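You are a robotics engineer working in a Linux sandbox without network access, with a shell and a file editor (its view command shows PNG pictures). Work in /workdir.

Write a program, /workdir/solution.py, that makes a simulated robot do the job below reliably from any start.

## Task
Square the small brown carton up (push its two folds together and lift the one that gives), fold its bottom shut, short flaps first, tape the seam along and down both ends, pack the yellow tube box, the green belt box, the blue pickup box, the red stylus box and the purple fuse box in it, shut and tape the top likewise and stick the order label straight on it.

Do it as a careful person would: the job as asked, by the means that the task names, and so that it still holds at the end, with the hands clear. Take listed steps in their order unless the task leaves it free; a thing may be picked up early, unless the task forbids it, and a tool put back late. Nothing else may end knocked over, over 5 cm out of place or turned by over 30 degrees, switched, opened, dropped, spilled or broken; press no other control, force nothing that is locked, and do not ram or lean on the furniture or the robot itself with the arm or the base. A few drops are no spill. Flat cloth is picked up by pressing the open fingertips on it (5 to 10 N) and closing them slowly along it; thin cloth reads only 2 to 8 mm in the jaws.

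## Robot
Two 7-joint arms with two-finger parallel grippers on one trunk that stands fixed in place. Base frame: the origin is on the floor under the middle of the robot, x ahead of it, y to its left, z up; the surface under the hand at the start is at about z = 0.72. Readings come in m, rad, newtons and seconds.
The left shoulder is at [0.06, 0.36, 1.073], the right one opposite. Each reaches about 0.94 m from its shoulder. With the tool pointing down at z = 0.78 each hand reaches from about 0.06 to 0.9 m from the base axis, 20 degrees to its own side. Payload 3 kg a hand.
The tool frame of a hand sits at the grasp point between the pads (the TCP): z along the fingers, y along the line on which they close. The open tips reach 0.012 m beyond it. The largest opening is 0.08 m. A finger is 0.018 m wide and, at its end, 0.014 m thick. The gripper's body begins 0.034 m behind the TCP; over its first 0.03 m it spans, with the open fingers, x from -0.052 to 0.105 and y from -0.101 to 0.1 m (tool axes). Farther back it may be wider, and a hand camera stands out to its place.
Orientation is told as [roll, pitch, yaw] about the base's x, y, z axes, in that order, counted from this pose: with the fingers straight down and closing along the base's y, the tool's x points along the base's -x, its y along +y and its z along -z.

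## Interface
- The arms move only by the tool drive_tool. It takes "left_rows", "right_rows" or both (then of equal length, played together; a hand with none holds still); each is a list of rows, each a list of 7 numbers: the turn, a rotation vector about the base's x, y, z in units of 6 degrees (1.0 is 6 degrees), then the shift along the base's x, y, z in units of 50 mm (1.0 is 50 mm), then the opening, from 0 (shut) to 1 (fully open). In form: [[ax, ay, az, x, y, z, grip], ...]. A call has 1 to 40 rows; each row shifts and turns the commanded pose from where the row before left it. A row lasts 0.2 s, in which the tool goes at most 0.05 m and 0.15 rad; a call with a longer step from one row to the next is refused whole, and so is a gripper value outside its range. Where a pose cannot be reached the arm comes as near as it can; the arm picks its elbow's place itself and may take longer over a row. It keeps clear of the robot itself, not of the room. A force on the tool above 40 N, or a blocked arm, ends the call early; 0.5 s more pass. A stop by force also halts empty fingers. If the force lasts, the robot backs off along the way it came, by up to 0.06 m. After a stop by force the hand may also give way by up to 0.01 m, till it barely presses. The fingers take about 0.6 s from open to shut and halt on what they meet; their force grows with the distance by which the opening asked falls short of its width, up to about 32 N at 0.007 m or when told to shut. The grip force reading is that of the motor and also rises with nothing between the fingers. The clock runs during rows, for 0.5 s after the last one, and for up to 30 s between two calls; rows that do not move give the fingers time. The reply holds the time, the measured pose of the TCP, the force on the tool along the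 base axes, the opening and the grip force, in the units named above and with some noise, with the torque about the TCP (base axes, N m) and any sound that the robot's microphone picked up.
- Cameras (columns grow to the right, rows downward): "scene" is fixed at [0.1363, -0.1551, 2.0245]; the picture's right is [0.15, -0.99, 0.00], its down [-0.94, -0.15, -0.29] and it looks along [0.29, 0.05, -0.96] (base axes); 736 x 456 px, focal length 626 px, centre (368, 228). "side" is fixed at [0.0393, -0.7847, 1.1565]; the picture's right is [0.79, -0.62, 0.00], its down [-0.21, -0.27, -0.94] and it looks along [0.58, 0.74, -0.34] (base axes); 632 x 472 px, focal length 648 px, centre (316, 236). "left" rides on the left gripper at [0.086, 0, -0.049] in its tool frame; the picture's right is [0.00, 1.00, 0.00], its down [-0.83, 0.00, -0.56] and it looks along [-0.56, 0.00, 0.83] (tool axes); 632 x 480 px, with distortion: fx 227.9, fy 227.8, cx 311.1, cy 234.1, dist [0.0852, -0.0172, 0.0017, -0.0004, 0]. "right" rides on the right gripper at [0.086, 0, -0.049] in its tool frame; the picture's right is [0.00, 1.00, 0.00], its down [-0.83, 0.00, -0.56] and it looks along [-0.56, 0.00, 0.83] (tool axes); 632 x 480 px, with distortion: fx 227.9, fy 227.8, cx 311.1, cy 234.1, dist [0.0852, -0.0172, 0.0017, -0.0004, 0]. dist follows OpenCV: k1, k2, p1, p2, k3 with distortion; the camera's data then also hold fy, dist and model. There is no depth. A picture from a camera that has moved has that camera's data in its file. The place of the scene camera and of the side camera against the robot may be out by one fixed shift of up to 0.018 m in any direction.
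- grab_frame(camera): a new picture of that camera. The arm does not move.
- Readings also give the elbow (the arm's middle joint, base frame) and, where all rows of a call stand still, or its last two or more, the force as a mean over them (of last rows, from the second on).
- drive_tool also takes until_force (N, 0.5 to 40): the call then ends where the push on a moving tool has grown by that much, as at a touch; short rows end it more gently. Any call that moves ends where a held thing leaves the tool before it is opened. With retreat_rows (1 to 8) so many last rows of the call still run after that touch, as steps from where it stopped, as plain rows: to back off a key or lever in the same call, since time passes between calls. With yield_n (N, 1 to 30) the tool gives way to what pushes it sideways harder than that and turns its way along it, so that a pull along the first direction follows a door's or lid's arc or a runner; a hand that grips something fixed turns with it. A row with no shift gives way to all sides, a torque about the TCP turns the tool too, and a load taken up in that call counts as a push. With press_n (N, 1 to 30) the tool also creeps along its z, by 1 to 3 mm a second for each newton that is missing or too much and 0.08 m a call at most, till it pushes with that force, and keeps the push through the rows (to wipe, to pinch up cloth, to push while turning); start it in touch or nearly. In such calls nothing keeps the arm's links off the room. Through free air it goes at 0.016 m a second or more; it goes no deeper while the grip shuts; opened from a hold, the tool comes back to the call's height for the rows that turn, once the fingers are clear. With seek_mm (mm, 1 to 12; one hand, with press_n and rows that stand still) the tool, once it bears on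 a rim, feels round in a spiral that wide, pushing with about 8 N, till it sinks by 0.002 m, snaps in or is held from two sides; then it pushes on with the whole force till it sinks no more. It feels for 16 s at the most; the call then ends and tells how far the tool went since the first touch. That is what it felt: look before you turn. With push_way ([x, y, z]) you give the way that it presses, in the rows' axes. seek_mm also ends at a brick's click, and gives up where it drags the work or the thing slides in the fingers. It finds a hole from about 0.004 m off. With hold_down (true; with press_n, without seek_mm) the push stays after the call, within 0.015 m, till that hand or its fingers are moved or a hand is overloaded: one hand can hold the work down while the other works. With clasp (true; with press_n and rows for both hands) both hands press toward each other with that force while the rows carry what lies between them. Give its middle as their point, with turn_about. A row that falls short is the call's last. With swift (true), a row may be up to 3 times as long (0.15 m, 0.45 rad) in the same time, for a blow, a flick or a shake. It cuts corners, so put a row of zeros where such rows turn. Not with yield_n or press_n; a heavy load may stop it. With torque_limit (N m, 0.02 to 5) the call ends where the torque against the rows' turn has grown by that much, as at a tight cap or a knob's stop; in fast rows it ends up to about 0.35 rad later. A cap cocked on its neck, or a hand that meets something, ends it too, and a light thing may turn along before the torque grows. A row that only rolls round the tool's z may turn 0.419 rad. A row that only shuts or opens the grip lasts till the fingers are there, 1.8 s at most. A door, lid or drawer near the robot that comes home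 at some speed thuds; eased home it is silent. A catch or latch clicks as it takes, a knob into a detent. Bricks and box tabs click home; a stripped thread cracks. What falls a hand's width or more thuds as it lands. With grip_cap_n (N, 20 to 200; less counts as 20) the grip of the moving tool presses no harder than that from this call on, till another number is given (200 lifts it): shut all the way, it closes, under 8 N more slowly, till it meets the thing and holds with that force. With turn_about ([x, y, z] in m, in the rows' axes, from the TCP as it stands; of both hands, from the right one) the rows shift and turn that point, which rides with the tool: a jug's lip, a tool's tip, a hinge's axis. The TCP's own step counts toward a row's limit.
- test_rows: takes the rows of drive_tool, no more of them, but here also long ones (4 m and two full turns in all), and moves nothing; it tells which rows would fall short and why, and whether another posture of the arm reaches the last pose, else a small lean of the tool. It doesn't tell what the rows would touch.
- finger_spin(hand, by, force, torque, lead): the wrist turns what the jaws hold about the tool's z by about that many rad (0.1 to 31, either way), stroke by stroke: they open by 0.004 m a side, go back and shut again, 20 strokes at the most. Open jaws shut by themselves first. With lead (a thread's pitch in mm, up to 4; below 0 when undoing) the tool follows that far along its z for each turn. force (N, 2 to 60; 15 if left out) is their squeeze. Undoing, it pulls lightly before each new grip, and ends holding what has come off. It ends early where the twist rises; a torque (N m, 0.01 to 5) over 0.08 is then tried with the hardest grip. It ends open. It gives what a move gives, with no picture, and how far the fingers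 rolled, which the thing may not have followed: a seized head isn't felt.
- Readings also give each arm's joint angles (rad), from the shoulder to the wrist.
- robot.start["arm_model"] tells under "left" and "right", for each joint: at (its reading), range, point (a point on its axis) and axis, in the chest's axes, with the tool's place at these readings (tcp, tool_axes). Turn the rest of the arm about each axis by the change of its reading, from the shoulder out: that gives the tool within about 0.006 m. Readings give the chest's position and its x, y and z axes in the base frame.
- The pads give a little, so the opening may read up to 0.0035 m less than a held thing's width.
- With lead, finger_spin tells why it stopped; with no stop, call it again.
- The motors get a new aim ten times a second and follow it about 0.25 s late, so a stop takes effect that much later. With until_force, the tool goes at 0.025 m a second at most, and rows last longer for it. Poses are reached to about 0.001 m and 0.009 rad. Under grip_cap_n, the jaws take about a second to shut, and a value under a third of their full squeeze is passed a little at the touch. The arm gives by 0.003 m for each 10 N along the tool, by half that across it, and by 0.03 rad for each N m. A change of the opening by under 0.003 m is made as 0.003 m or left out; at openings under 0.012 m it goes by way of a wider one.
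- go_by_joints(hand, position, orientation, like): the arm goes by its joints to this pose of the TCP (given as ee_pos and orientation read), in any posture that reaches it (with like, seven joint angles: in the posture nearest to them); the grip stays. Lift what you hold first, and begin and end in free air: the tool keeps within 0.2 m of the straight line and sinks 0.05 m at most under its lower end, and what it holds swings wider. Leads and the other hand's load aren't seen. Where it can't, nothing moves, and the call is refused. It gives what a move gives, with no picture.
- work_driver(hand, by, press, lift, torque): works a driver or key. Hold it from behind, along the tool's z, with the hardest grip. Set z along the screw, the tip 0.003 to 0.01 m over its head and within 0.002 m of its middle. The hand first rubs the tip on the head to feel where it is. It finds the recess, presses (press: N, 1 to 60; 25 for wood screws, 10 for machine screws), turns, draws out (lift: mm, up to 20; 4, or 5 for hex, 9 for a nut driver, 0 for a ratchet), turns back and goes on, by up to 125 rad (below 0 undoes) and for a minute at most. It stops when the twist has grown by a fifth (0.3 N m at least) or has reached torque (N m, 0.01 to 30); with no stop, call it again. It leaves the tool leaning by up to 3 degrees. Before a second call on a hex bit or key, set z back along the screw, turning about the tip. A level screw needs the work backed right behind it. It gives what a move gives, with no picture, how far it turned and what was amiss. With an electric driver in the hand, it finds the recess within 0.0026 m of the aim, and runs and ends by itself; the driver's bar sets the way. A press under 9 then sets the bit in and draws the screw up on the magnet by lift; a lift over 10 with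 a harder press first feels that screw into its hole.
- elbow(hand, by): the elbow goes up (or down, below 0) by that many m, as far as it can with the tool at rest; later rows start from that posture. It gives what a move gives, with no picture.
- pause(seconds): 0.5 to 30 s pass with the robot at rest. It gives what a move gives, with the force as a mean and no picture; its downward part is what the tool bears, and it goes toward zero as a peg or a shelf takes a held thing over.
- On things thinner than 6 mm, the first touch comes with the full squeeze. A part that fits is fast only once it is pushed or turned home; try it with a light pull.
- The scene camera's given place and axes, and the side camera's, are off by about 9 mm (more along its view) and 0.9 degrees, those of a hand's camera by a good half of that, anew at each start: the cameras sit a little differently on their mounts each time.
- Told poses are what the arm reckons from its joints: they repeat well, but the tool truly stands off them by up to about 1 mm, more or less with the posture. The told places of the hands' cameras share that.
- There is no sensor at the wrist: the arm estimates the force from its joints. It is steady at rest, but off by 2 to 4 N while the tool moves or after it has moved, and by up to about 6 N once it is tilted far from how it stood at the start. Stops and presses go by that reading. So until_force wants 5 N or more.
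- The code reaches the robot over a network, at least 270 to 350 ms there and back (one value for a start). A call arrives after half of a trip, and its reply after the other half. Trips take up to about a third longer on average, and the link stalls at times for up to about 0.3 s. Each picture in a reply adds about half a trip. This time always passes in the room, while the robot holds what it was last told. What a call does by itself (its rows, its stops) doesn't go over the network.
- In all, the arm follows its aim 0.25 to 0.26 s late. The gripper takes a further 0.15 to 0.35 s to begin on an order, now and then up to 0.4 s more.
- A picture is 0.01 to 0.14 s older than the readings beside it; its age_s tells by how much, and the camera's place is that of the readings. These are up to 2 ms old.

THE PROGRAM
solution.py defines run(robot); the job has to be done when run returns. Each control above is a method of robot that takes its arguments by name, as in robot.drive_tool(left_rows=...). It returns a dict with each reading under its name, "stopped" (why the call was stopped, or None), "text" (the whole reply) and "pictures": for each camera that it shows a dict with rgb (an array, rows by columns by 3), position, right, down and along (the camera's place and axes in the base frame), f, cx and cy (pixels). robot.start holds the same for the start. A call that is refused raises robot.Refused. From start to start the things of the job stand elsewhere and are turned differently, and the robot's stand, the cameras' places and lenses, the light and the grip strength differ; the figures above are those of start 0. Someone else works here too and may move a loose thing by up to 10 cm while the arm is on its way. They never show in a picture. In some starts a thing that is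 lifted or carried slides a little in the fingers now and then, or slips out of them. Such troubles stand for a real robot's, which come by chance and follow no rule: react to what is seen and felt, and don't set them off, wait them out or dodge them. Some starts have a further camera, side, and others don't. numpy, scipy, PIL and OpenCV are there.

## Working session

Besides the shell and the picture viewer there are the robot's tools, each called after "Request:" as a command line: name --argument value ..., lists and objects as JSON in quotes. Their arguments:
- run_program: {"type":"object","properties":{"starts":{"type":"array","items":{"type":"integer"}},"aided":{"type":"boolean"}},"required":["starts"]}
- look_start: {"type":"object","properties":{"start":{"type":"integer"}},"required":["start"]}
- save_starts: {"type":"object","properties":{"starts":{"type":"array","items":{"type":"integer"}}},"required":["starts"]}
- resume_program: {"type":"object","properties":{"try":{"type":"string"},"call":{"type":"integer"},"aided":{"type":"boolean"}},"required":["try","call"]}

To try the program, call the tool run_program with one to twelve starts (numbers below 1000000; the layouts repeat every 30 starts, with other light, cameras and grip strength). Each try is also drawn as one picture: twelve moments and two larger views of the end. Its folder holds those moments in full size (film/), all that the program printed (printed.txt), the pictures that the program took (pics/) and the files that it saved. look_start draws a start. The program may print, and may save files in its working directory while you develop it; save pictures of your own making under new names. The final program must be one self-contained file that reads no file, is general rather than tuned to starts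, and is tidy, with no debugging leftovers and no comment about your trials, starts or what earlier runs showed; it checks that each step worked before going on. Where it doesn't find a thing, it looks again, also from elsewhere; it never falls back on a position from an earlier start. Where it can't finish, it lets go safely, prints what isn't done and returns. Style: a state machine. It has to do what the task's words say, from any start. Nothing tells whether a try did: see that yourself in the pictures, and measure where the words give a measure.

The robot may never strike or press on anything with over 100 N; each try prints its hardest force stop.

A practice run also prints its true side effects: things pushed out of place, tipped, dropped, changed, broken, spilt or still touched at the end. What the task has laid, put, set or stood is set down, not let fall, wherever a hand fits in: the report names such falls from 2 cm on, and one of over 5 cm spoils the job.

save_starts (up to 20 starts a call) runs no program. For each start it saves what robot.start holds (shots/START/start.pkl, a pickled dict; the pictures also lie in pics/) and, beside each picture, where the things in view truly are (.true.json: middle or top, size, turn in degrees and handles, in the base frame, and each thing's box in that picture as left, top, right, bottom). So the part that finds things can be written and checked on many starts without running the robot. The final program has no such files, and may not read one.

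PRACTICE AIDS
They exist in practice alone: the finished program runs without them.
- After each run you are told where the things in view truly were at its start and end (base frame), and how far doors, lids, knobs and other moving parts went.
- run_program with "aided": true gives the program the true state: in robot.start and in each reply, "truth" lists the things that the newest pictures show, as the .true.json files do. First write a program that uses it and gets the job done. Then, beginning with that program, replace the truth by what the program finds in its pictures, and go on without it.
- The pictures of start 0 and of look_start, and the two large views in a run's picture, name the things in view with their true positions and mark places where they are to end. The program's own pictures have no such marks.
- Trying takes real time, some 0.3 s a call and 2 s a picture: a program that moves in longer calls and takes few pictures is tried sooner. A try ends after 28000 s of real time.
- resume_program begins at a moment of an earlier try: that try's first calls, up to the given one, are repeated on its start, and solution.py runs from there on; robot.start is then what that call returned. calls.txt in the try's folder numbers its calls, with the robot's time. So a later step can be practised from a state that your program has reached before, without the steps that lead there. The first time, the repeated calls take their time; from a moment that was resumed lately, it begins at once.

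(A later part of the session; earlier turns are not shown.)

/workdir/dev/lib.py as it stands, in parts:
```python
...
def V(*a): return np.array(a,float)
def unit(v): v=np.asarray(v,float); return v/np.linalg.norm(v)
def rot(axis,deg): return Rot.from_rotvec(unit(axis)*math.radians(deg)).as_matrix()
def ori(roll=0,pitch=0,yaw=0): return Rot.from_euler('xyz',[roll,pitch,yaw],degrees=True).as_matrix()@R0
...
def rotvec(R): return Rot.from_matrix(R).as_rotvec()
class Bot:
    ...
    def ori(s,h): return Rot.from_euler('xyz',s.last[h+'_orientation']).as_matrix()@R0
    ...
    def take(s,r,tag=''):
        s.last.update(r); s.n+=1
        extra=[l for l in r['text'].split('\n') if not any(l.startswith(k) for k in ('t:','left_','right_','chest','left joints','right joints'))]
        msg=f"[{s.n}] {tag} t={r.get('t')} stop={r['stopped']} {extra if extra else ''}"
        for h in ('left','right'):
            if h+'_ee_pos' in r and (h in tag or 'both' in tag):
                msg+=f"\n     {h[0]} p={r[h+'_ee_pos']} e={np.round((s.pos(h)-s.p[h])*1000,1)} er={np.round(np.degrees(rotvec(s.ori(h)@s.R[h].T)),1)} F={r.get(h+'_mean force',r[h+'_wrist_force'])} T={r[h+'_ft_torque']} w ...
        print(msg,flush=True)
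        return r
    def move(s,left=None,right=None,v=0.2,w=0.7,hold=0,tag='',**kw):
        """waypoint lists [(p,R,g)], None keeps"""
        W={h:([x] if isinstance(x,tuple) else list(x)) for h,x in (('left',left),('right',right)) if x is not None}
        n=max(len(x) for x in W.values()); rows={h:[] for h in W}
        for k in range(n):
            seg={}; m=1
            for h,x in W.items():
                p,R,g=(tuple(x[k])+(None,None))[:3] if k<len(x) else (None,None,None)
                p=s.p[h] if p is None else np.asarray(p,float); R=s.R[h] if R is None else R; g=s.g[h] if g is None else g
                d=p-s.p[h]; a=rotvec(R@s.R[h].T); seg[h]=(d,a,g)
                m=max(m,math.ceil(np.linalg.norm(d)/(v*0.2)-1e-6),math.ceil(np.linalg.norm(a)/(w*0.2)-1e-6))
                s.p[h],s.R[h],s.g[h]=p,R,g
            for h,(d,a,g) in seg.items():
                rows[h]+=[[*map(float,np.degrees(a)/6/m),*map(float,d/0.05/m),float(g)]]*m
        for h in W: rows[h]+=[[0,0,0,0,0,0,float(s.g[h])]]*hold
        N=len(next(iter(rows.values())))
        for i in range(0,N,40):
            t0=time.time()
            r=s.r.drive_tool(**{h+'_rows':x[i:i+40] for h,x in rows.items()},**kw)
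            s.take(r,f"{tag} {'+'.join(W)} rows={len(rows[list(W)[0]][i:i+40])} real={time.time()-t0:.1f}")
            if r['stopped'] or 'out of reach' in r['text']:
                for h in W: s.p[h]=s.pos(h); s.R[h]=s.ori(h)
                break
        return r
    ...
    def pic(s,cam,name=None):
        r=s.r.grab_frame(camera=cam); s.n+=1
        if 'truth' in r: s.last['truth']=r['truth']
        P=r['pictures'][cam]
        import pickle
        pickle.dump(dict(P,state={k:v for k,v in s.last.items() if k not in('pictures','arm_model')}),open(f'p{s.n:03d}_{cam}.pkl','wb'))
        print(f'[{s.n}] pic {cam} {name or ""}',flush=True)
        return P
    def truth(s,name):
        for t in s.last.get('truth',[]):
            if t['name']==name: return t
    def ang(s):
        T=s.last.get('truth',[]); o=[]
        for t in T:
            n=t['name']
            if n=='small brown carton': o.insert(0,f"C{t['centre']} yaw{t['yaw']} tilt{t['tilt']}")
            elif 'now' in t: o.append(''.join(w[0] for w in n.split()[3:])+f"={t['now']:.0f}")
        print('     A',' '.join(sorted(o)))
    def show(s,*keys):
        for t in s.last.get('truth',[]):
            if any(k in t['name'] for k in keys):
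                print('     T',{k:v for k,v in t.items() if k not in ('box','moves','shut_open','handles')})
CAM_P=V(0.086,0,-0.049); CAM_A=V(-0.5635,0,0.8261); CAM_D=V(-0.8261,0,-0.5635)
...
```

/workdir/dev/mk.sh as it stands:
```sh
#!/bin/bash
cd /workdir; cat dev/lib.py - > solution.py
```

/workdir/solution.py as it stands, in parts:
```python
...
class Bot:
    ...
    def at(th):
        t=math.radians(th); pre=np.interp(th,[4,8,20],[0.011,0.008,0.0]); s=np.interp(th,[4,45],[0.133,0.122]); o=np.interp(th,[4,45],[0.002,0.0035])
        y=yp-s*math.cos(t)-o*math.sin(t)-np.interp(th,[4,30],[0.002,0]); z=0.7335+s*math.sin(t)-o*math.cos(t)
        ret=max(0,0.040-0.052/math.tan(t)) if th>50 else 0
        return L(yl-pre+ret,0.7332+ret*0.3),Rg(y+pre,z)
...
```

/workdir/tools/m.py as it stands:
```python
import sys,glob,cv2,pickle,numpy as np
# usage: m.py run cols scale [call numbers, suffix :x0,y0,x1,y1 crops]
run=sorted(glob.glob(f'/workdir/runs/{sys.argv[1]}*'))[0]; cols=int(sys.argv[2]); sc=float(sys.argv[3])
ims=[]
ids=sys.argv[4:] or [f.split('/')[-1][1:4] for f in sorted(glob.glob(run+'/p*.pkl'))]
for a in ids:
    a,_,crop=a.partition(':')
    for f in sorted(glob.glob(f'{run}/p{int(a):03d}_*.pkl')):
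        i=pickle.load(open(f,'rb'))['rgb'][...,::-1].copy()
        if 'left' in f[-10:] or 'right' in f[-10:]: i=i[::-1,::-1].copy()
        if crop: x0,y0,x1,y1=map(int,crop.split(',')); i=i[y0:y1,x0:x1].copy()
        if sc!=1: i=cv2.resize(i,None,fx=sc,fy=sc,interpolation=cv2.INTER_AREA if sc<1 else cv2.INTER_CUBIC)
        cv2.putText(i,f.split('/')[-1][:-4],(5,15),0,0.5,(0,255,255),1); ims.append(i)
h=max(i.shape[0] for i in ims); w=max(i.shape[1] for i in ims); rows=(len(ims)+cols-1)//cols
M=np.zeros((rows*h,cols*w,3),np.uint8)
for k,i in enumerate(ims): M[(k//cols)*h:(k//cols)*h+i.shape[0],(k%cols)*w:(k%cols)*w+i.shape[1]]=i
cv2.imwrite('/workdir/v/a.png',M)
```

Request:
resume_program --try "runs/008_start0" --call 16 --aided true

```text
start 0: the program ran to its end; ended at 51 s after 12 calls; force stops 2, the hardest at 40 N; side effects: sc carton right is still touched; sc carton back is still touched; sc carton left is still touched; picture: runs/009_start0/film.png
truly, at the start (base frame, m): small brown carton middle [0.528, -0.084, 0.732], turned -90.0 degrees; yellow tube box middle [0.679, 0.102, 0.747], turned -90.0 degrees; small brown carton inside top [0.491, -0.084, 0.801], turned -90.0 degrees; green belt box middle [0.599, 0.103, 0.741], turned -90.0 degrees; blue pickup box middle [0.514, 0.148, 0.747], turned -90.0 degrees; red stylus box middle [0.513, 0.068, 0.743], turned -90.0 degrees; purple fuse box middle [0.434, 0.104, 0.741], turned -90.0 degrees; order label middle [0.614, -0.41, 0.805], turned -90.0 degrees; small brown carton back wall middle [0.527, -0.219, 0.74], turned to 178.0 degrees (shut 90.0, open 0.0); small brown carton back top flap middle [0.604, -0.22, 0.74], turned to 0.0 degrees (shut 90.0, open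 0.0); small brown carton right wall middle [0.527, -0.252, 0.734], turned to 2.0 degrees (shut 90.0, open 0.0); small brown carton right top flap middle [0.6, -0.252, 0.734], turned to -0.0 degrees (shut 90.0, open 0.0); packing job board middle [0.552, -0.202, 0.725], turned -90.0 degrees; small brown carton back bottom flap middle [0.449, -0.219, 0.74], turned to 0.0 degrees (shut 90.0, open 0.0); small brown carton right bottom flap middle [0.453, -0.251, 0.734], turned to -0.0 degrees (shut 90.0, open 0.0); label feeder middle [0.652, -0.41, 0.767], turned -90.0 degrees
truly, at the end (base frame, m): small brown carton middle [0.53, -0.074, 0.732], turned -91.0 degrees; yellow tube box middle [0.679, 0.103, 0.747], turned -90.0 degrees; small brown carton inside top [0.493, -0.073, 0.801], turned -91.0 degrees; green belt box middle [0.599, 0.103, 0.741], turned -90.0 degrees; blue pickup box middle [0.514, 0.148, 0.747], turned -90.0 degrees; red stylus box middle [0.513, 0.096, 0.743], turned -89.0 degrees; purple fuse box middle [0.434, 0.104, 0.741], turned -90.0 degrees; order label middle [0.614, -0.41, 0.805], turned -90.0 degrees; small brown carton left wall middle [0.531, -0.021, 0.782], turned to 44.6 degrees (shut 90.0, open 0.0); small brown carton back wall middle [0.528, -0.17, 0.83], turned to 135.5 degrees (shut 90.0, open 0.0); small brown carton right wall middle [0.527, -0.223, 0.78], turned to 44.5 degrees (shut 90.0, open 0.0); small brown carton back bottom flap middle [0.451, -0.169, 0.83], turned to 0.0 degrees (shut 90.0, open 0.0); small brown carton right bottom flap middle [0.454, -0.222, 0.78], turned to -0.0 degrees (shut 90.0, open 0.0); small brown carton left bottom flap middle [0.457, -0.02, 0.782], turned to 0.0 degrees (shut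 90.0, open 0.0); small brown carton left top flap middle [0.604, -0.022, 0.782], turned to 0.0 degrees (shut 90.0, open 0.0); small brown carton right top flap middle [0.601, -0.225, 0.78], turned to -0.0 degrees (shut 90.0, open 0.0)
truly, parts that move: small brown carton back wall turns from 90 (shut) to 0 (open) degrees: 178 at the start, 106.4 to 178 on the way, 135.5 at the end; small brown carton back top flap turns from 90 (shut) to 0 (open) degrees: 0 at the start, 0 to 0 on the way, 0 at the end; small brown carton right wall turns from 90 (shut) to 0 (open) degrees: 2 at the start, 2 to 73.6 on the way, 44.5 at the end; small brown carton right top flap turns from 90 (shut) to 0 (open) degrees: -0 at the start, -0 to -0 on the way, -0 at the end; small brown carton back bottom flap turns from 90 (shut) to 0 (open) degrees: 0 at the start, 0 to 0 on the way, 0 at the end; small brown carton right bottom flap turns from 90 (shut) to 0 (open) degrees: -0 at the start, -0 to -0 on the way, -0 at the end; small brown carton left wall turns from 90 (shut) to 0 (open) degrees: 2 at the start, 2 to 73.6 on the way, 44.6 at the end; small brown carton left bottom flap turns from 90 (shut) to 0 (open) degrees: 0 at the start, 0 to 0 on the way, 0 at the end
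-0.42, -0.22, -0.04] w=0.08 gf=0.2
     A C[0.529, -0.08, 0.732] yaw-91.0 tilt0 bbf=0 bw=152 lbf=0 ltf=0 lw=28 rbf=-0 rtf=-0 rw=28
[3] both th=45 left+right rows=8 real=15.9 t=35.0 stop=None ['stops so far: 2, the hardest at 40 N']
     l p=[0.5274, 0.0315, 0.7437] e=[ 0.4  4.9 -0.1] er=[0.3 0.1 0.2] F=[-1.35, 10.84, -0.75] T=[0.06, -0.41, 0.13] w=0.0 gf=0.0
     r p=[0.5083, -0.2426, 0.8427] e=[ 1.3 -6.5  5.4] er=[-1.3  0.  -0.5] F=[-0.71, -14.62, 11.25] T=[-0.77, 0.01, 0.02] w=0.0801 gf=0.0
     A C[0.529, -0.08, 0.732] yaw-91.0 tilt0 bbf=0 bw=138 lbf=0 ltf=0 lw=42 rbf=-0 rtf=-0 rw=42
[4] pic side 
[5] both th=15 left+right rows=11 real=20.1 t=38.5 stop=None ['stops so far: 2, the hardest at 40 N']
     l p=[0.5282, 0.0281, 0.7437] e=[ 1.2  4.9 -0.1] er=[0.3 0.1 0.2] F=[-1.52, 10.83, -1.17] T=[-0.01, -0.32, 0.2] w=0.0 gf=0.1
     r p=[0.5083, -0.2755, 0.7863] e=[ 1.3 -4.1  1.4] er=[-0.5  0.  -0.3] F=[1.21, -5.13, 1.68] T=[-0.59, 0.0, 0.11] w=0.08 gf=0.2
     A C[0.53, -0.082, 0.732] yaw-91.0 tilt0 bbf=0 bw=166 lbf=0 lw=14 rbf=-0 rtf=-0 rw=14
[6] both th=65 left+right rows=17 real=25.4 t=42.8 stop=None ['stops so far: 2, the hardest at 40 N']
     l p=[0.5271, 0.0439, 0.7485] e=[ 0.1  1.6 -0.1] er=[0.1 0.1 0. ] F=[-0.7, 3.15, -1.88] T=[-0.05, -0.23, 0.16] w=0.0 gf=0.2
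     r p=[0.5085, -0.2051, 0.866] e=[ 1.5 -3.   3.4] er=[-0.5 -0.1 -0.1] F=[-0.72, -4.28, 3.71] T=[-0.35, -0.23, 0.08] w=0.08 gf=0.1
     A C[0.529, -0.068, 0.735] yaw-90.0 tilt2 bbf=0 btf=0 bw=122 lbf=0 ltf=0 lw=58 rbf=-0 rw=58
[7] pic side 
[8] both th=90 left+right rows=10 real=17.4 t=46.1 stop=None ['stops so far: 2, the hardest at 40 N']
     l p=[0.5278, 0.0696, 0.7574] e=[0.8 3.  1.6] er=[-1.  -0.1  0.1] F=[-2.52, 7.53, 3.86] T=[-0.77, -0.41, -0.02] w=0.0 gf=0.1
     r p=[0.5085, -0.1555, 0.8823] e=[ 1.5 -4.6  6.7] er=[-1.2 -0.1 -0.3] F=[0.11, -8.33, 13.4] T=[-1.08, -0.01, -0.14] w=0.08 gf=0.2
     A C[0.529, -0.055, 0.732] yaw-91.0 tilt0 bbf=0 btf=0 bw=106 lbf=0 ltf=0 lw=74 rbf=-0 rw=74
[9] pic side 
[10] pic scene 
[11] both th=50 left+right rows=13 real=21.9 t=50.6 stop=None ['stops so far: 2, the hardest at 40 N']
     l p=[0.5301, 0.0344, 0.751] e=[3.1 7.8 7.2] er=[ 0.2 -0.2  0.3] F=[-1.58, 20.83, 17.68] T=[-0.15, -0.02, -0.01] w=0.0 gf=0.2
     r p=[0.5077, -0.2323, 0.8481] e=[ 0.7 -3.8  3.3] er=[-0.7 -0.1 -0.2] F=[1.37, -6.38, 5.03] T=[-0.78, 0.11, 0.02] w=0.08 gf=0.3
     A C[0.53, -0.074, 0.732] yaw-91.0 tilt0 bbf=0 bw=136 lbf=0 ltf=0 lw=44 rbf=-0 rtf=-0 rw=44
[12] pic side
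```

```bash
cd /workdir; grep -E "th=|  A " runs/009*/printed.txt | cut -c1-120; python3 tools/m.py 009 3 0.8
```

```text
[1] both th=12 left+right rows=9 real=17.2 t=29.7 stop=None ['stops so far: 2, the hardest at 40 N']
     A C[0.53, -0.083, 0.732] yaw-91.0 tilt0 bbf=0 bw=168 lbf=0 lw=12 rbf=-0 rtf=-0 rw=12
[2] both th=30 left+right rows=10 real=20.7 t=32.6 stop=None ['stops so far: 2, the hardest at 40 N']
     A C[0.529, -0.08, 0.732] yaw-91.0 tilt0 bbf=0 bw=152 lbf=0 ltf=0 lw=28 rbf=-0 rtf=-0 rw=28
[3] both th=45 left+right rows=8 real=15.9 t=35.0 stop=None ['stops so far: 2, the hardest at 40 N']
     A C[0.529, -0.08, 0.732] yaw-91.0 tilt0 bbf=0 bw=138 lbf=0 ltf=0 lw=42 rbf=-0 rtf=-0 rw=42
[5] both th=15 left+right rows=11 real=20.1 t=38.5 stop=None ['stops so far: 2, the hardest at 40 N']
     A C[0.53, -0.082, 0.732] yaw-91.0 tilt0 bbf=0 bw=166 lbf=0 lw=14 rbf=-0 rtf=-0 rw=14
[6] both th=65 left+right rows=17 real=25.4 t=42.8 stop=None ['stops so far: 2, the hardest at 40 N']
     A C[0.529, -0.068, 0.735] yaw-90.0 tilt2 bbf=0 btf=0 bw=122 lbf=0 ltf=0 lw=58 rbf=-0 rw=58
[8] both th=90 left+right rows=10 real=17.4 t=46.1 stop=None ['stops so far: 2, the hardest at 40 N']
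     A C[0.529, -0.055, 0.732] yaw-91.0 tilt0 bbf=0 btf=0 bw=106 lbf=0 ltf=0 lw=74 rbf=-0 rw=74
[11] both th=50 left+right rows=13 real=21.9 t=50.6 stop=None ['stops so far: 2, the hardest at 40 N']
     A C[0.53, -0.074, 0.732] yaw-91.0 tilt0 bbf=0 bw=136 lbf=0 ltf=0 lw=44 rbf=-0 rtf=-0 rw=44
```

View /workdir/v/a.png

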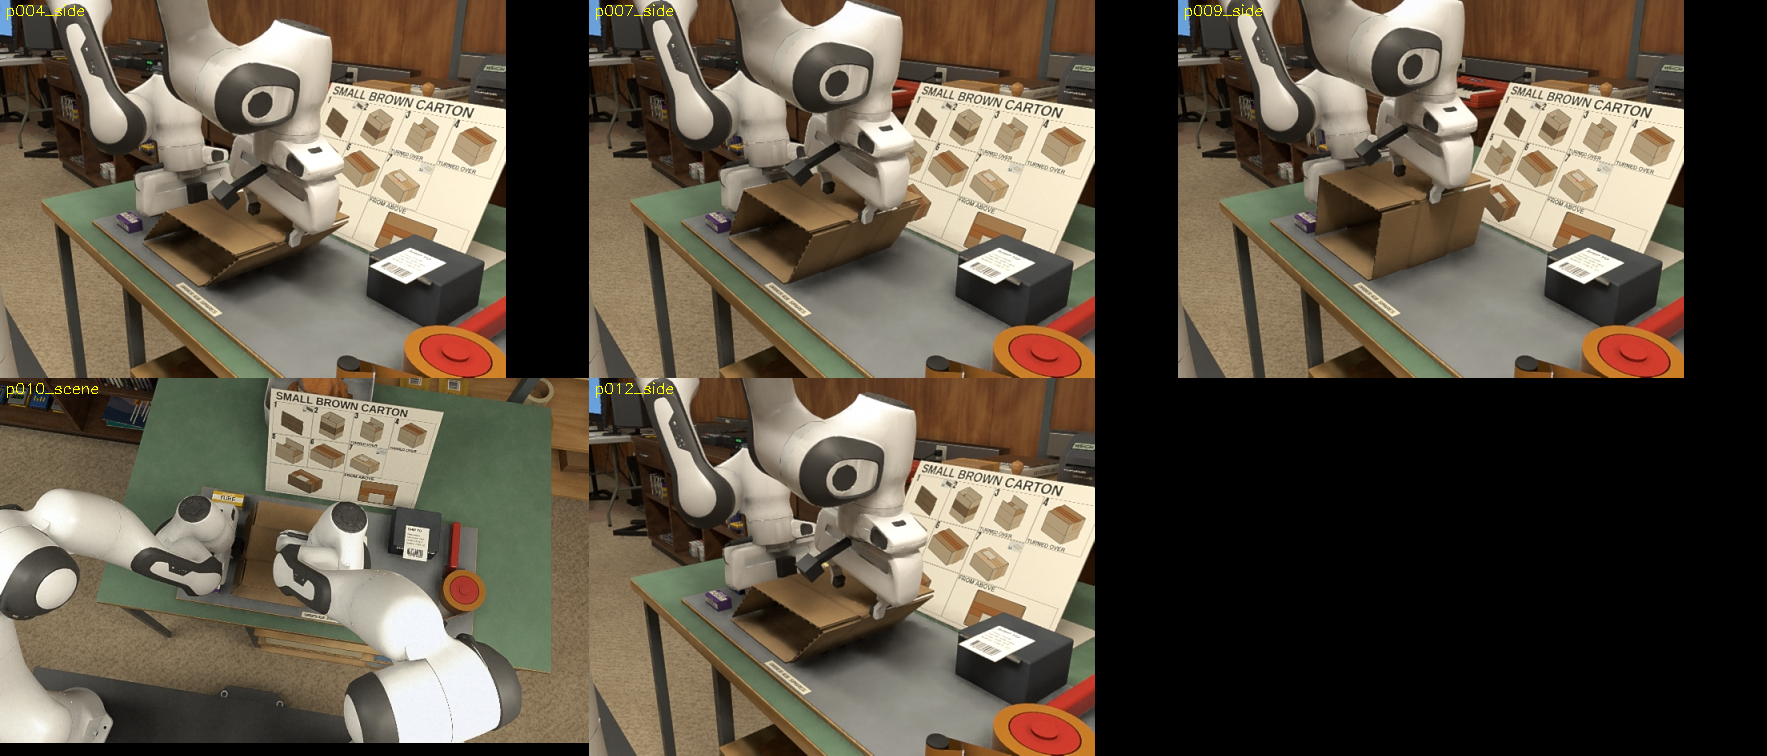

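```bash
cd /workdir; cat > dev/kin.py <<'E'
import pickle, sys
sys.path.insert(0,'/workdir/dev')
from lib import *
AM=pickle.load(open('/workdir/shots/0/start.pkl','rb'))['arm_model']
CH=V(0,0,1.0731)
def rodr(a,t):
    K=np.array([[0,-a[2],a[1]],[a[2],0,-a[0]],[-a[1],a[0],0]]); return np.eye(3)+math.sin(t)*K+(1-math.cos(t))*K@K
class Arm:
    def __init__(s,h):
        m=AM[h]; s.h=h; s.at=np.array(m['at']); s.P=np.array(m['point'])+CH; s.A=np.array([unit(a) for a in m['axis']])
        s.tcp=np.array(m['tcp'])+CH; s.R=Rot.from_matrix(np.array(m['tool_axes']).T).as_matrix(); s.rng=np.array(m['range'])
    def fk(s,q):
        R=np.eye(3); t=np.zeros(3); P=[];A=[]
        for i in range(7):
            P.append(R@s.P[i]+t); A.append(R@s.A[i])
            Ri=rodr(s.A[i],q[i]-s.at[i]); t=t+R@(s.P[i]-Ri@s.P[i]); R=R@Ri
        return R@s.tcp+t,R@s.R,np.array(P),np.array(A)
    def ik(s,p,R,q,it=60,k=0.15):
        q=np.array(q,float); mid=s.rng.mean(1); half=(s.rng[:,1]-s.rng[:,0])/2
        for n in range(it):
            pc,Rc,P,A=s.fk(q); e=np.r_[p-pc,0.3*rotvec(R@Rc.T)]
            J=np.vstack([np.cross(A,pc-P).T,0.3*A.T])
            Ji=J.T@np.linalg.inv(J@J.T+1e-4*np.eye(6))
            u=(q-mid)/half; g=-(u**5)*2-0.3*V(0,0,q[2],0,0,0,0)*0.3
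            dq=Ji@e+(np.eye(7)-Ji@J)@g*(k if n<it-8 else 0)
            dq*=min(1,0.2/(np.abs(dq).max()+1e-9))
            q=np.clip(q+dq,s.rng[:,0],s.rng[:,1])
        pc,Rc,P,A=s.fk(q)
        return q,np.linalg.norm(p-pc)+0.3*np.linalg.norm(rotvec(R@Rc.T))
    def margin(s,q): 
        m=np.minimum(q-s.rng[:,0],s.rng[:,1]-q); return m.min(),int(m.argmin())+1
    def path(s,W,q=None,it=14):
        q=s.at.copy() if q is None else q; out=[]
        p0,R0_,_,_=s.fk(q)
        for p,R in W:
            a=rotvec(R@R0_.T); n=max(1,math.ceil(max(np.linalg.norm(p-p0)/0.06,np.linalg.norm(a)/0.3))); worst=0; wm=(9,0)
            for k in range(1,n+1):
                q,e=s.ik(p0+(p-p0)*k/n,Rot.from_rotvec(a*k/n).as_matrix()@R0_,q,it); worst=max(worst,e); wm=min(wm,s.margin(q))
            out.append((q,worst,wm)); p0,R0_=p,R
        return out
ARM={h:Arm(h) for h in ('left','right')}
def rep(h,W,q=None):
    o=ARM[h].path(W,q)
    for (p,R),(q,e,m) in zip(W,o):
        print(h[0],np.round(p,3),'z',np.round(R[:,2],2),'x',np.round(R[:,0],2),'err %.3f marg %.2f j%d'%(e,*m),'q',np.round(q,2))
    return o[-1][0]
E
cat > /tmp/t.py <<'E'
from kin import *
print(ARM['right'].fk([0.079,-0.037,-0.103,2.068,0.131,1.557,-0.353])[:2], ori(*np.degrees([0.286,0.374,0.351])))
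for bx,by in ((0.46,-0.1),(0.46,0.0),(0.66,0),(0.66,-0.2),(0.51,-0.2)):
    print(bx,by)
    x=bx-0.025
    rep('left',[(V(x,by+0.23,0.745),ori(yaw=90)),(V(x,by+0.14,0.745),rot(X,-40)@ori(yaw=90)),(V(x,by+0.11,0.82),rot(X,-65)@ori(yaw=90))])
    rep('right',[(V(x,by-0.11,0.82),rot(X,65)@ori(yaw=-90))])
E
PYTHONPATH=dev python3 /tmp/t.py
```

```text
Traceback (most recent call last):
  File "/tmp/t.py", line 1, in <module>
    from kin import *
  File "/workdir/dev/kin.py", line 3, in <module>
    from lib import *
  File "/workdir/dev/lib.py", line 2, in <module>
    import numpy as np, cv2
ModuleNotFoundError: No module named 'cv2'
```

```bash
cd /workdir; echo $PYTHONPATH; cat > k <<'E'
#!/bin/bash
PYTHONPATH=/workdir/dev:/workdir:$PYTHONPATH exec python3 "$@"
E
chmod +x k; time ./k /tmp/t.py
```

```text
(array([ 0.5027746 , -0.3437617 ,  1.07218275]), array([[-0.87429885, -0.23489282, -0.42476685],
       [-0.32151319,  0.93585288,  0.14425204],
       [ 0.36363551,  0.26268754, -0.89373624]])) [[-0.87411747 -0.23308541 -0.4261336 ]
 [-0.32006874  0.93632497  0.14440067]
 [ 0.36534184  0.26261519 -0.89306136]]
0.46 -0.1
l [0.435 0.13  0.745] z [ 0.  0. -1.] x [-0. -1.  0.] err 0.000 marg 0.42 j7 q [ 0.96  0.5  -0.28  2.49  0.67  0.21  1.62]
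l [0.435 0.04  0.745] z [ 0.   -0.64 -0.77] x [-0.   -0.77  0.64] err 0.000 marg 0.60 j4 q [0.3  0.58 0.33 2.3  1.81 0.42 0.37]
l [0.435 0.01  0.82 ] z [ 0.   -0.91 -0.42] x [-0.   -0.42  0.91] err 0.000 marg 0.64 j4 q [0.13 0.47 0.39 2.39 1.88 0.86 0.26]
r [ 0.435 -0.21   0.82 ] z [ 0.    0.91 -0.42] x [-0.    0.42  0.91] err 0.000 marg 0.48 j4 q [-0.06  0.36  0.06  2.56  1.45  1.13  0.25]
0.46 0.0
l [0.435 0.23  0.745] z [ 0.  0. -1.] x [-0. -1.  0.] err 0.000 marg 0.40 j4 q [ 0.61  0.43 -0.14  2.63  0.6   0.1   1.45]
l [0.435 0.14  0.745] z [ 0.   -0.64 -0.77] x [-0.   -0.77  0.64] err 0.000 marg 0.46 j4 q [-0.32  0.63  0.7   2.45  1.56  0.28  0.28]
l [0.435 0.11  0.82 ] z [ 0.   -0.91 -0.42] x [-0.   -0.42  0.91] err 0.000 marg 0.52 j4 q [-0.52  0.53  0.78  2.52  1.56  0.76  0.24]
r [ 0.435 -0.11   0.82 ] z [ 0.    0.91 -0.42] x [-0.    0.42  0.91] err 0.000 marg 0.52 j4 q [0.06 0.38 0.21 2.52 1.69 1.01 0.26]
0.66 0
l [0.635 0.23  0.745] z [ 0.  0. -1.] x [-0. -1.  0.] err 0.000 marg 0.61 j7 q [ 0.58  0.73 -0.33  2.    0.48  0.49  1.47]
l [0.635 0.14  0.745] z [ 0.   -0.64 -0.77] x [-0.   -0.77  0.64] err 0.000 marg 0.86 j7 q [0.15 0.77 0.12 1.89 1.16 0.66 0.79]
l [0.635 0.11  0.82 ] z [ 0.   -0.91 -0.42] x [-0.   -0.42  0.91] err 0.000 marg 1.00 j2 q [-0.05  0.72  0.26  1.91  1.36  0.98  0.61]
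r [ 0.635 -0.11   0.82 ] z [ 0.    0.91 -0.42] x [-0.    0.42  0.91] err 0.000 marg 0.83 j4 q [-0.02  0.71  0.22  1.91  1.38  1.    0.61]
0.66 -0.2
l [0.635 0.03  0.745] z [ 0.  0. -1.] x [-0. -1.  0.] err 0.000 marg 0.33 j7 q [ 0.94  0.92 -0.46  1.67  0.59  0.69  1.75]
l [ 0.635 -0.06   0.745] z [ 0.   -0.64 -0.77] x [-0.   -0.77  0.64] err 0.000 marg 0.57 j7 q [ 0.62  0.93 -0.07  1.59  1.33  0.64  1.04]
l [ 0.635 -0.09   0.82 ] z [ 0.   -0.91 -0.42] x [-0.   -0.42  0.91] err 0.000 marg 0.85 j2 q [0.39 0.86 0.15 1.63 1.6  0.84 0.73]
r [ 0.635 -0.31   0.82 ] z [ 0.    0.91 -0.42] x [-0.    0.42  0.91] err 0.000 marg 0.82 j4 q [-0.23  0.71  0.03  1.89  1.16  1.28  0.57]
0.51 -0.2
l [0.485 0.03  0.745] z [ 0.  0. -1.] x [-0. -1.  0.] err 0.000 marg 0.32 j7 q [ 1.17  0.67 -0.44  2.17  0.68  0.43  1.76]
l [ 0.485 -0.06   0.745] z [ 0.   -0.64 -0.77] x [-0.   -0.77  0.64] err 0.000 marg 0.67 j7 q [0.68 0.7  0.07 2.01 1.71 0.47 0.68]
l [ 0.485 -0.09   0.82 ] z [ 0.   -0.91 -0.42] x [-0.   -0.42  0.91] err 0.000 marg 0.93 j5 q [0.48 0.6  0.19 2.09 1.94 0.82 0.42]
r [ 0.485 -0.31   0.82 ] z [ 0.    0.91 -0.42] x [-0.    0.42  0.91] err 0.000 marg 0.66 j4 q [-0.21  0.45 -0.04  2.37  1.21  1.25  0.32]
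real	0m1.210s
user	0m1.201s
sys	0m0.104s
```

```bash
cd /workdir; python3 - <<'E'
s=open('dev/lib.py').read()
s=s.replace("if not any(l.startswith(k) for k in ('t:',","if not any(l.startswith(k) for k in ('t:','stops so far',")
s=s.replace("""        print('     A',' '.join(sorted(o)))""","""        print('     A',' '.join(sorted(o)))
    def theta(s):
        for t in s.last.get('truth',[]):
            if t['name'].endswith(('right wall','left wall')): return t['now']
            if t['name'].endswith('back wall'): return 180-t['now']""")
s=s.replace("""                m=max(m,math.ceil(np.linalg.norm(d)/(v*0.2)-1e-6)""","""                m=max(m,math.ceil(np.linalg.norm(d)/((v[k] if isinstance(v,list) else v)*0.2)-1e-6)""")
open('dev/lib.py','w').write(s)
E
dev/mk.sh <<'E'
def run(robot):
    b=Bot(robot); b.q=True
    c=b.truth('small brown carton')['centre']; xc=c[0]; yl=c[1]+0.1; yr=yl-0.335
    Rr=ori(roll=12); tr=V(0,-0.04,0.012)
    def L(y,a,dz=0):
        R=rot(X,-a)@ori(yaw=90); t=math.radians(a); off=min(0.018*math.cos(t),0.004/max(math.tan(t),1e-6))
        return (V(xc,y+off,0.7320+dz)-R@V(-0.009,0,0.012),R,0)
    Rg=lambda y,z:(V(xc-0.015,y,z)-Rr@tr,Rr,1)
    def at(th):
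        t=math.radians(th); pre=np.interp(th,[2,5,10,20,40],[0.0105,0.0105,0.007,0.004,0.002])
        y=yl-0.135*(1-math.cos(t))
        return L(y-pre,np.interp(th,[18,70],[0,38])),Rg(yr+pre-np.interp(th,[2,70],[0,0.002]),0.7335+0.135*math.sin(t)-0.0017)
    def go(ths,v=0.04):
        W=[at(t) for t in ths]; b.move(left=[w[0] for w in W],right=[w[1] for w in W],v=v,tag=f'both th={ths[-1]}',hold=2); b.ang()
    b.move(left=[L(yl+0.005,0,0.1),L(yl+0.005,0,0.012),L(yl+0.005,0)],right=[Rg(yr-0.005,0.84),Rg(yr-0.005,0.749),Rg(yr-0.005,0.7365)],v=[0.22,0.15,0.02],tag='both')
    b.pic('side')
    b.q=False
    go([2],0.03); go([5,8,12,16,20],0.03); go([30,40,50],0.06); go([60,70],0.06); b.pic('side')
    b.move(right=[(b.p['right']+V(0,-0.03,0),),(b.p['right']+V(0,-0.06,0.0),)],v=0.04,hold=3); b.ang()
    b.pic('side')
    b.r.pause(seconds=3); b.pic('scene'); b.ang()
E
```

```text
(no output)
```

Request:
run_program --starts '[0]' --aided true

```text
start 0: the program ran to its end; ended at 23 s after 11 calls; force stops 0; side effects: sc carton is still touched; sc carton left is still touched; picture: runs/010_start0/film.png
truly, at the start (base frame, m): small brown carton middle [0.528, -0.084, 0.732], turned -90.0 degrees; yellow tube box middle [0.679, 0.102, 0.747], turned -90.0 degrees; small brown carton inside top [0.491, -0.084, 0.801], turned -90.0 degrees; green belt box middle [0.599, 0.103, 0.741], turned -90.0 degrees; blue pickup box middle [0.514, 0.148, 0.747], turned -90.0 degrees; red stylus box middle [0.513, 0.068, 0.743], turned -90.0 degrees; purple fuse box middle [0.434, 0.104, 0.741], turned -90.0 degrees; order label middle [0.614, -0.41, 0.805], turned -90.0 degrees; small brown carton back wall middle [0.527, -0.219, 0.74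], turned to 178.0 degrees (shut 90.0, open 0.0); small brown carton back top flap middle [0.604, -0.22, 0.74], turned to 0.0 degrees (shut 90.0, open 0.0); small brown carton right wall middle [0.527, -0.252, 0.734], turned to 2.0 degrees (shut 90.0, open 0.0); small brown carton right top flap middle [0.6, -0.252, 0.734], turned to -0.0 degrees (shut 90.0, open 0.0); packing job board middle [0.552, -0.202, 0.725], turned -90.0 degrees; small brown carton back bottom flap middle [0.449, -0.219, 0.74], turned to 0.0 degrees (shut 90.0, open 0.0); small brown carton right bottom flap middle [0.453, -0.251, 0.734], turned to -0.0 degrees (shut 90.0, open 0.0); label feeder middle [0.652, -0.41, 0.767], turned -90.0 degrees
truly, at the end (base frame, m): small brown carton middle [0.527, -0.184, 0.741], turned -89.0 degrees; yellow tube box middle [0.679, 0.102, 0.747], turned -90.0 degrees; small brown carton inside top [0.484, -0.184, 0.807], turned -89.0 degrees; green belt box middle [0.599, 0.103, 0.741], turned -90.0 degrees; blue pickup box middle [0.514, 0.148, 0.747], turned -90.0 degrees; red stylus box middle [0.513, 0.068, 0.743], turned -90.0 degrees; purple fuse box middle [0.434, 0.104, 0.741], turned -90.0 degrees; order label middle [0.614, -0.41, 0.805], turned -90.0 degrees; small brown carton back wall middle [0.52, -0.286, 0.833], turned to 139.6 degrees (shut 90.0, open 0.0); small brown carton left wall middle [0.522, -0.134, 0.788], turned to 40.4 degrees (shut 90.0, open 0.0); small brown carton right wall middle [0.525, -0.336, 0.786], turned to 40.4 degrees (shut 90.0, open 0.0); small brown carton back bottom flap middle [0.443, -0.287, 0.826], turned to 0.0 degrees (shut 90.0, open 0.0); small brown carton left top flap middle [0.596, -0.133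, 0.795], turned to 0.0 degrees (shut 90.0, open 0.0); small brown carton left bottom flap middle [0.449, -0.134, 0.781], turned to 0.0 degrees (shut 90.0, open 0.0); small brown carton back top flap middle [0.597, -0.285, 0.84], turned to 0.0 degrees (shut 90.0, open 0.0); small brown carton right bottom flap middle [0.452, -0.337, 0.779], turned to -0.0 degrees (shut 90.0, open 0.0)
truly, parts that move: small brown carton back wall turns from 90 (shut) to 0 (open) degrees: 178 at the start, 105.3 to 178 on the way, 139.6 at the end; small brown carton back top flap turns from 90 (shut) to 0 (open) degrees: 0 at the start, 0 to 0 on the way, 0 at the end; small brown carton right wall turns from 90 (shut) to 0 (open) degrees: 2 at the start, 2 to 74.7 on the way, 40.4 at the end; small brown carton right top flap turns from 90 (shut) to 0 (open) degrees: -0 at the start, -0 to -0 on the way, -0 at the end; small brown carton back bottom flap turns from 90 (shut) to 0 (open) degrees: 0 at the start, 0 to 0 on the way, 0 at the end; small brown carton right bottom flap turns from 90 (shut) to 0 (open) degrees: -0 at the start, -0 to -0 on the way, -0 at the end; small brown carton left wall turns from 90 (shut) to 0 (open) degrees: 2 at the start, 2 to 74.7 on the way, 40.4 at the end; small brown carton left bottom flap turns from 90 (shut) to 0 (open) degrees: 0 at the start, 0 to 0 on the way, 0 at the end
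t rows=20 real=11.2 t=4.7 stop=None 
     l p=[0.5281, 0.03, 0.7433] e=[ 0.1  0.  -0.7] er=[-0.   0.1  0.1] F=[-0.1, 0.1, -0.2] T=[-0.12, -0.11, 0.19] w=0.0 gf=24.9 q=[0.972, 0.702, -0.319, 2.059, 0.485, 0.454, 1.854]
     r p=[0.5128, -0.2868, 0.7569] e=[-0.2  0.6  0.3] er=[0.2 0.1 0.1] F=[0.0, 3.3, -0.1] T=[-0.34, -0.1, 0.05] w=0.08 gf=0.1 q=[-0.01, 0.454, 0.18, 2.466, 0.592, 0.237, -0.429]
[2] pic side 
[3] both th=2 left+right rows=5 real=8.2 t=7.0 stop=None 
     l p=[0.529, 0.0245, 0.7437] e=[ 1.  10.1 -0.3] er=[0.7 0.2 0.3] F=[-3.5, 23.99, 5.31] T=[0.04, -0.15, 0.05] w=0.0 gf=24.3
     r p=[0.5127, -0.2806, 0.7573] e=[-0.3 -8.7  0.7] er=[-0.8  0.  -0.6] F=[-0.28, -21.59, -0.9] T=[-0.55, -0.1, 0.05] w=0.0801 gf=0.1
     A C[0.528, -0.084, 0.732] yaw-91.0 tilt0 bbf=0 bw=178 lbf=0 ltf=0 lw=2 rbf=-0 rw=2
[4] both th=20 left+right rows=12 real=20.6 t=10.3 stop=None 
     l p=[0.5283, 0.0178, 0.7434] e=[ 0.3  4.6 -0.8] er=[ 0.1 -0.1  0.2] F=[-0.99, 9.21, -1.75] T=[-0.03, -0.17, -0.01] w=0.0 gf=24.6
     r p=[0.513, -0.2817, 0.7989] e=[ 0.  -2.8  0.9] er=[-0.2  0.  -0.2] F=[1.09, -5.15, -0.2] T=[-0.46, -0.06, 0.11] w=0.08 gf=0.1
     A C[0.528, -0.092, 0.732] yaw-90.0 tilt0 bbf=0 btf=0 bw=161 lbf=0 ltf=0 lw=19 rbf=-0 rw=19
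[5] both th=50 left+right rows=8 real=14.7 t=12.7 stop=None 
     l p=[0.5289, -0.0238, 0.7456] e=[ 0.9  4.7 -1. ] er=[0.2 0.  0.2] F=[-0.73, 10.56, -1.96] T=[-0.26, 0.03, 0.11] w=0.0 gf=24.6
     r p=[0.5138, -0.284, 0.8581] e=[ 0.8 -2.2  2.8] er=[-0.5 -0.1 -0.1] F=[-0.01, -5.7, 5.41] T=[-0.52, -0.03, -0.02] w=0.08 gf=0.1
     A C[0.529, -0.136, 0.735] yaw-90.0 tilt2 bbf=0 btf=0 bw=127 lbf=0 ltf=0 lw=53 rbf=-0 rw=53
[6] both th=70 left+right rows=6 real=12.5 t=14.8 stop=None 
     l p=[0.5301, -0.0645, 0.7466] e=[ 2.1  4.9 -0.4] er=[-0.3 -0.2  0.2] F=[-1.08, 10.91, -1.15] T=[-0.63, -0.3, 0.05] w=0.0 gf=24.9
     r p=[0.5132, -0.284, 0.8813] e=[ 0.2 -1.6  2.6] er=[-0.6 -0.2 -0.4] F=[-0.45, -4.88, 3.51] T=[-0.56, -0.04, 0.0] w=0.08 gf=0.1
     A C[0.529, -0.179, 0.737] yaw-91.0 tilt3 bbf=0 btf=0 bw=105 lbf=0 ltf=0 lw=75 rbf=-0 rw=75
[7] pic side 
[8]  right rows=11 real=15.2 t=18.3 stop=None 
     r p=[0.5125, -0.342, 0.8789] e=[-0.5  0.4  0.2] er=[-0.  -0.1 -0.1] F=[1.61, 1.97, 0.16] T=[-0.27, 0.06, 0.13] w=0.08 gf=0.2
     A C[0.527, -0.184, 0.741] yaw-89.0 tilt5 bbf=0 btf=0 bw=139 lbf=0 ltf=0 lw=41 rbf=-0 rw=41
[9] pic side 
[10] pic scene 
     A C[0.527, -0.184, 0.741] yaw-89.0 tilt5 bbf=0 btf=0 bw=140 lbf=0 ltf=0 lw=40 rbf=-0 rw=40
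```

```bash
cd /workdir; head -12 runs/010*/printed.txt | cut -c1-220; python3 tools/m.py 010 2 0.8
```

```text
[1] both left+right rows=20 real=11.2 t=4.7 stop=None 
     l p=[0.5281, 0.03, 0.7433] e=[ 0.1  0.  -0.7] er=[-0.   0.1  0.1] F=[-0.1, 0.1, -0.2] T=[-0.12, -0.11, 0.19] w=0.0 gf=24.9 q=[0.972, 0.702, -0.319, 2.059, 0.485, 0.454, 1.854]
     r p=[0.5128, -0.2868, 0.7569] e=[-0.2  0.6  0.3] er=[0.2 0.1 0.1] F=[0.0, 3.3, -0.1] T=[-0.34, -0.1, 0.05] w=0.08 gf=0.1 q=[-0.01, 0.454, 0.18, 2.466, 0.592, 0.237, -0.429]
[2] pic side 
[3] both th=2 left+right rows=5 real=8.2 t=7.0 stop=None 
     l p=[0.529, 0.0245, 0.7437] e=[ 1.  10.1 -0.3] er=[0.7 0.2 0.3] F=[-3.5, 23.99, 5.31] T=[0.04, -0.15, 0.05] w=0.0 gf=24.3
     r p=[0.5127, -0.2806, 0.7573] e=[-0.3 -8.7  0.7] er=[-0.8  0.  -0.6] F=[-0.28, -21.59, -0.9] T=[-0.55, -0.1, 0.05] w=0.0801 gf=0.1
     A C[0.528, -0.084, 0.732] yaw-91.0 tilt0 bbf=0 bw=178 lbf=0 ltf=0 lw=2 rbf=-0 rw=2
[4] both th=20 left+right rows=12 real=20.6 t=10.3 stop=None 
     l p=[0.5283, 0.0178, 0.7434] e=[ 0.3  4.6 -0.8] er=[ 0.1 -0.1  0.2] F=[-0.99, 9.21, -1.75] T=[-0.03, -0.17, -0.01] w=0.0 gf=24.6
     r p=[0.513, -0.2817, 0.7989] e=[ 0.  -2.8  0.9] er=[-0.2  0.  -0.2] F=[1.09, -5.15, -0.2] T=[-0.46, -0.06, 0.11] w=0.08 gf=0.1
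     A C[0.528, -0.092, 0.732] yaw-90.0 tilt0 bbf=0 btf=0 bw=161 lbf=0 ltf=0 lw=19 rbf=-0 rw=19
```

View /workdir/v/a.png

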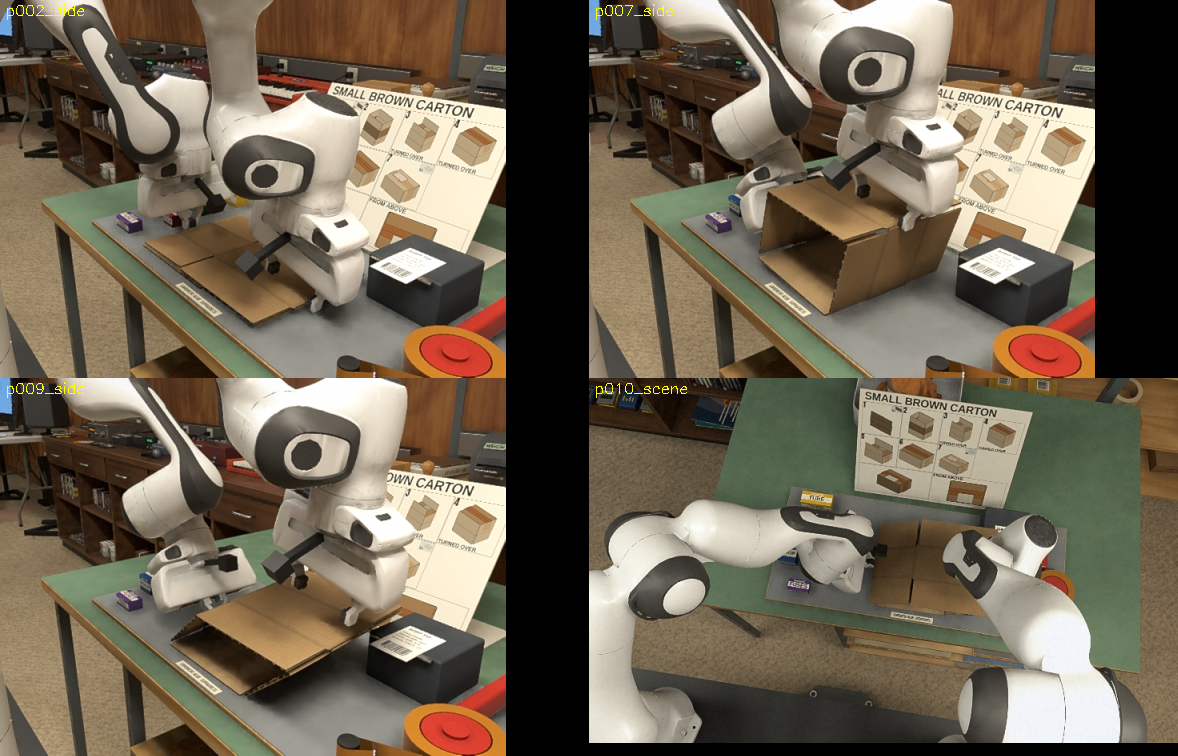

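```bash
cd /workdir; dev/mk.sh <<'E'
def run(robot):
    b=Bot(robot); b.g['left']=0; b.g['right']=1
    tl=V(0.009,0,0.012); tr=V(0,-0.04,0.012)
    b.p['left']=b.p['left']-V(0.0021,0.0049,-0.0004); b.p['right']=b.p['right']-V(0.0002,-0.0016,0.0026)
    b.R['left']=rot(X,-38)@ori(yaw=90); b.R['right']=ori(roll=12)
    def corners(ph,be,sh):
        H=V(0,-0.279+sh,0.7335); ph=math.radians(ph); be=math.radians(be)
        return H+0.2*V(0,math.cos(be),math.sin(be)),H+0.135*V(0,-math.cos(ph),math.sin(ph))
    l0,r0=corners(72,3,0); el=b.p['left']+b.R['left']@tl-l0; er=b.p['right']+b.R['right']@tr-r0
    def at(ph,be,sh,a,r,rel=0):
        l,q=corners(ph,be,sh); Rl=rot(X,-a)@ori(yaw=90); Rr=ori(roll=r)
        return (l+el-Rl@tl+V(0,rel,0),Rl,0),(q+er-Rr@tr-V(0,rel,0),Rr,1)
    def go(W,v=0.06):
        W=[at(*w) for w in W]; b.move(left=[w[0] for w in W],right=[w[1] for w in W],v=v,w=0.4,tag=f'both',hold=2); b.ang()
    go([(72,10,0.02,42,18),(74,16,0.04,50,24)])
    go([(82,22,0.06,60,30),(90,26,0.07,66,34)]); b.pic('side')
    go([(98,32,0.07,74,40)]); b.pic('side')
    go([(94,20,0.07,68,30),(90,10,0.07,62,20)]); 
    go([(85,6,0.07,52,14),(70,5,0.07,45,12)]);  b.pic('side')
    b.move(right=[(b.p['right']+V(0,-0.06,0.0),)],left=[(b.p['left']+V(0,0.03,0.0),)],v=0.04,hold=3); b.ang(); b.pic('side')
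E
```

```text
(no output)
```

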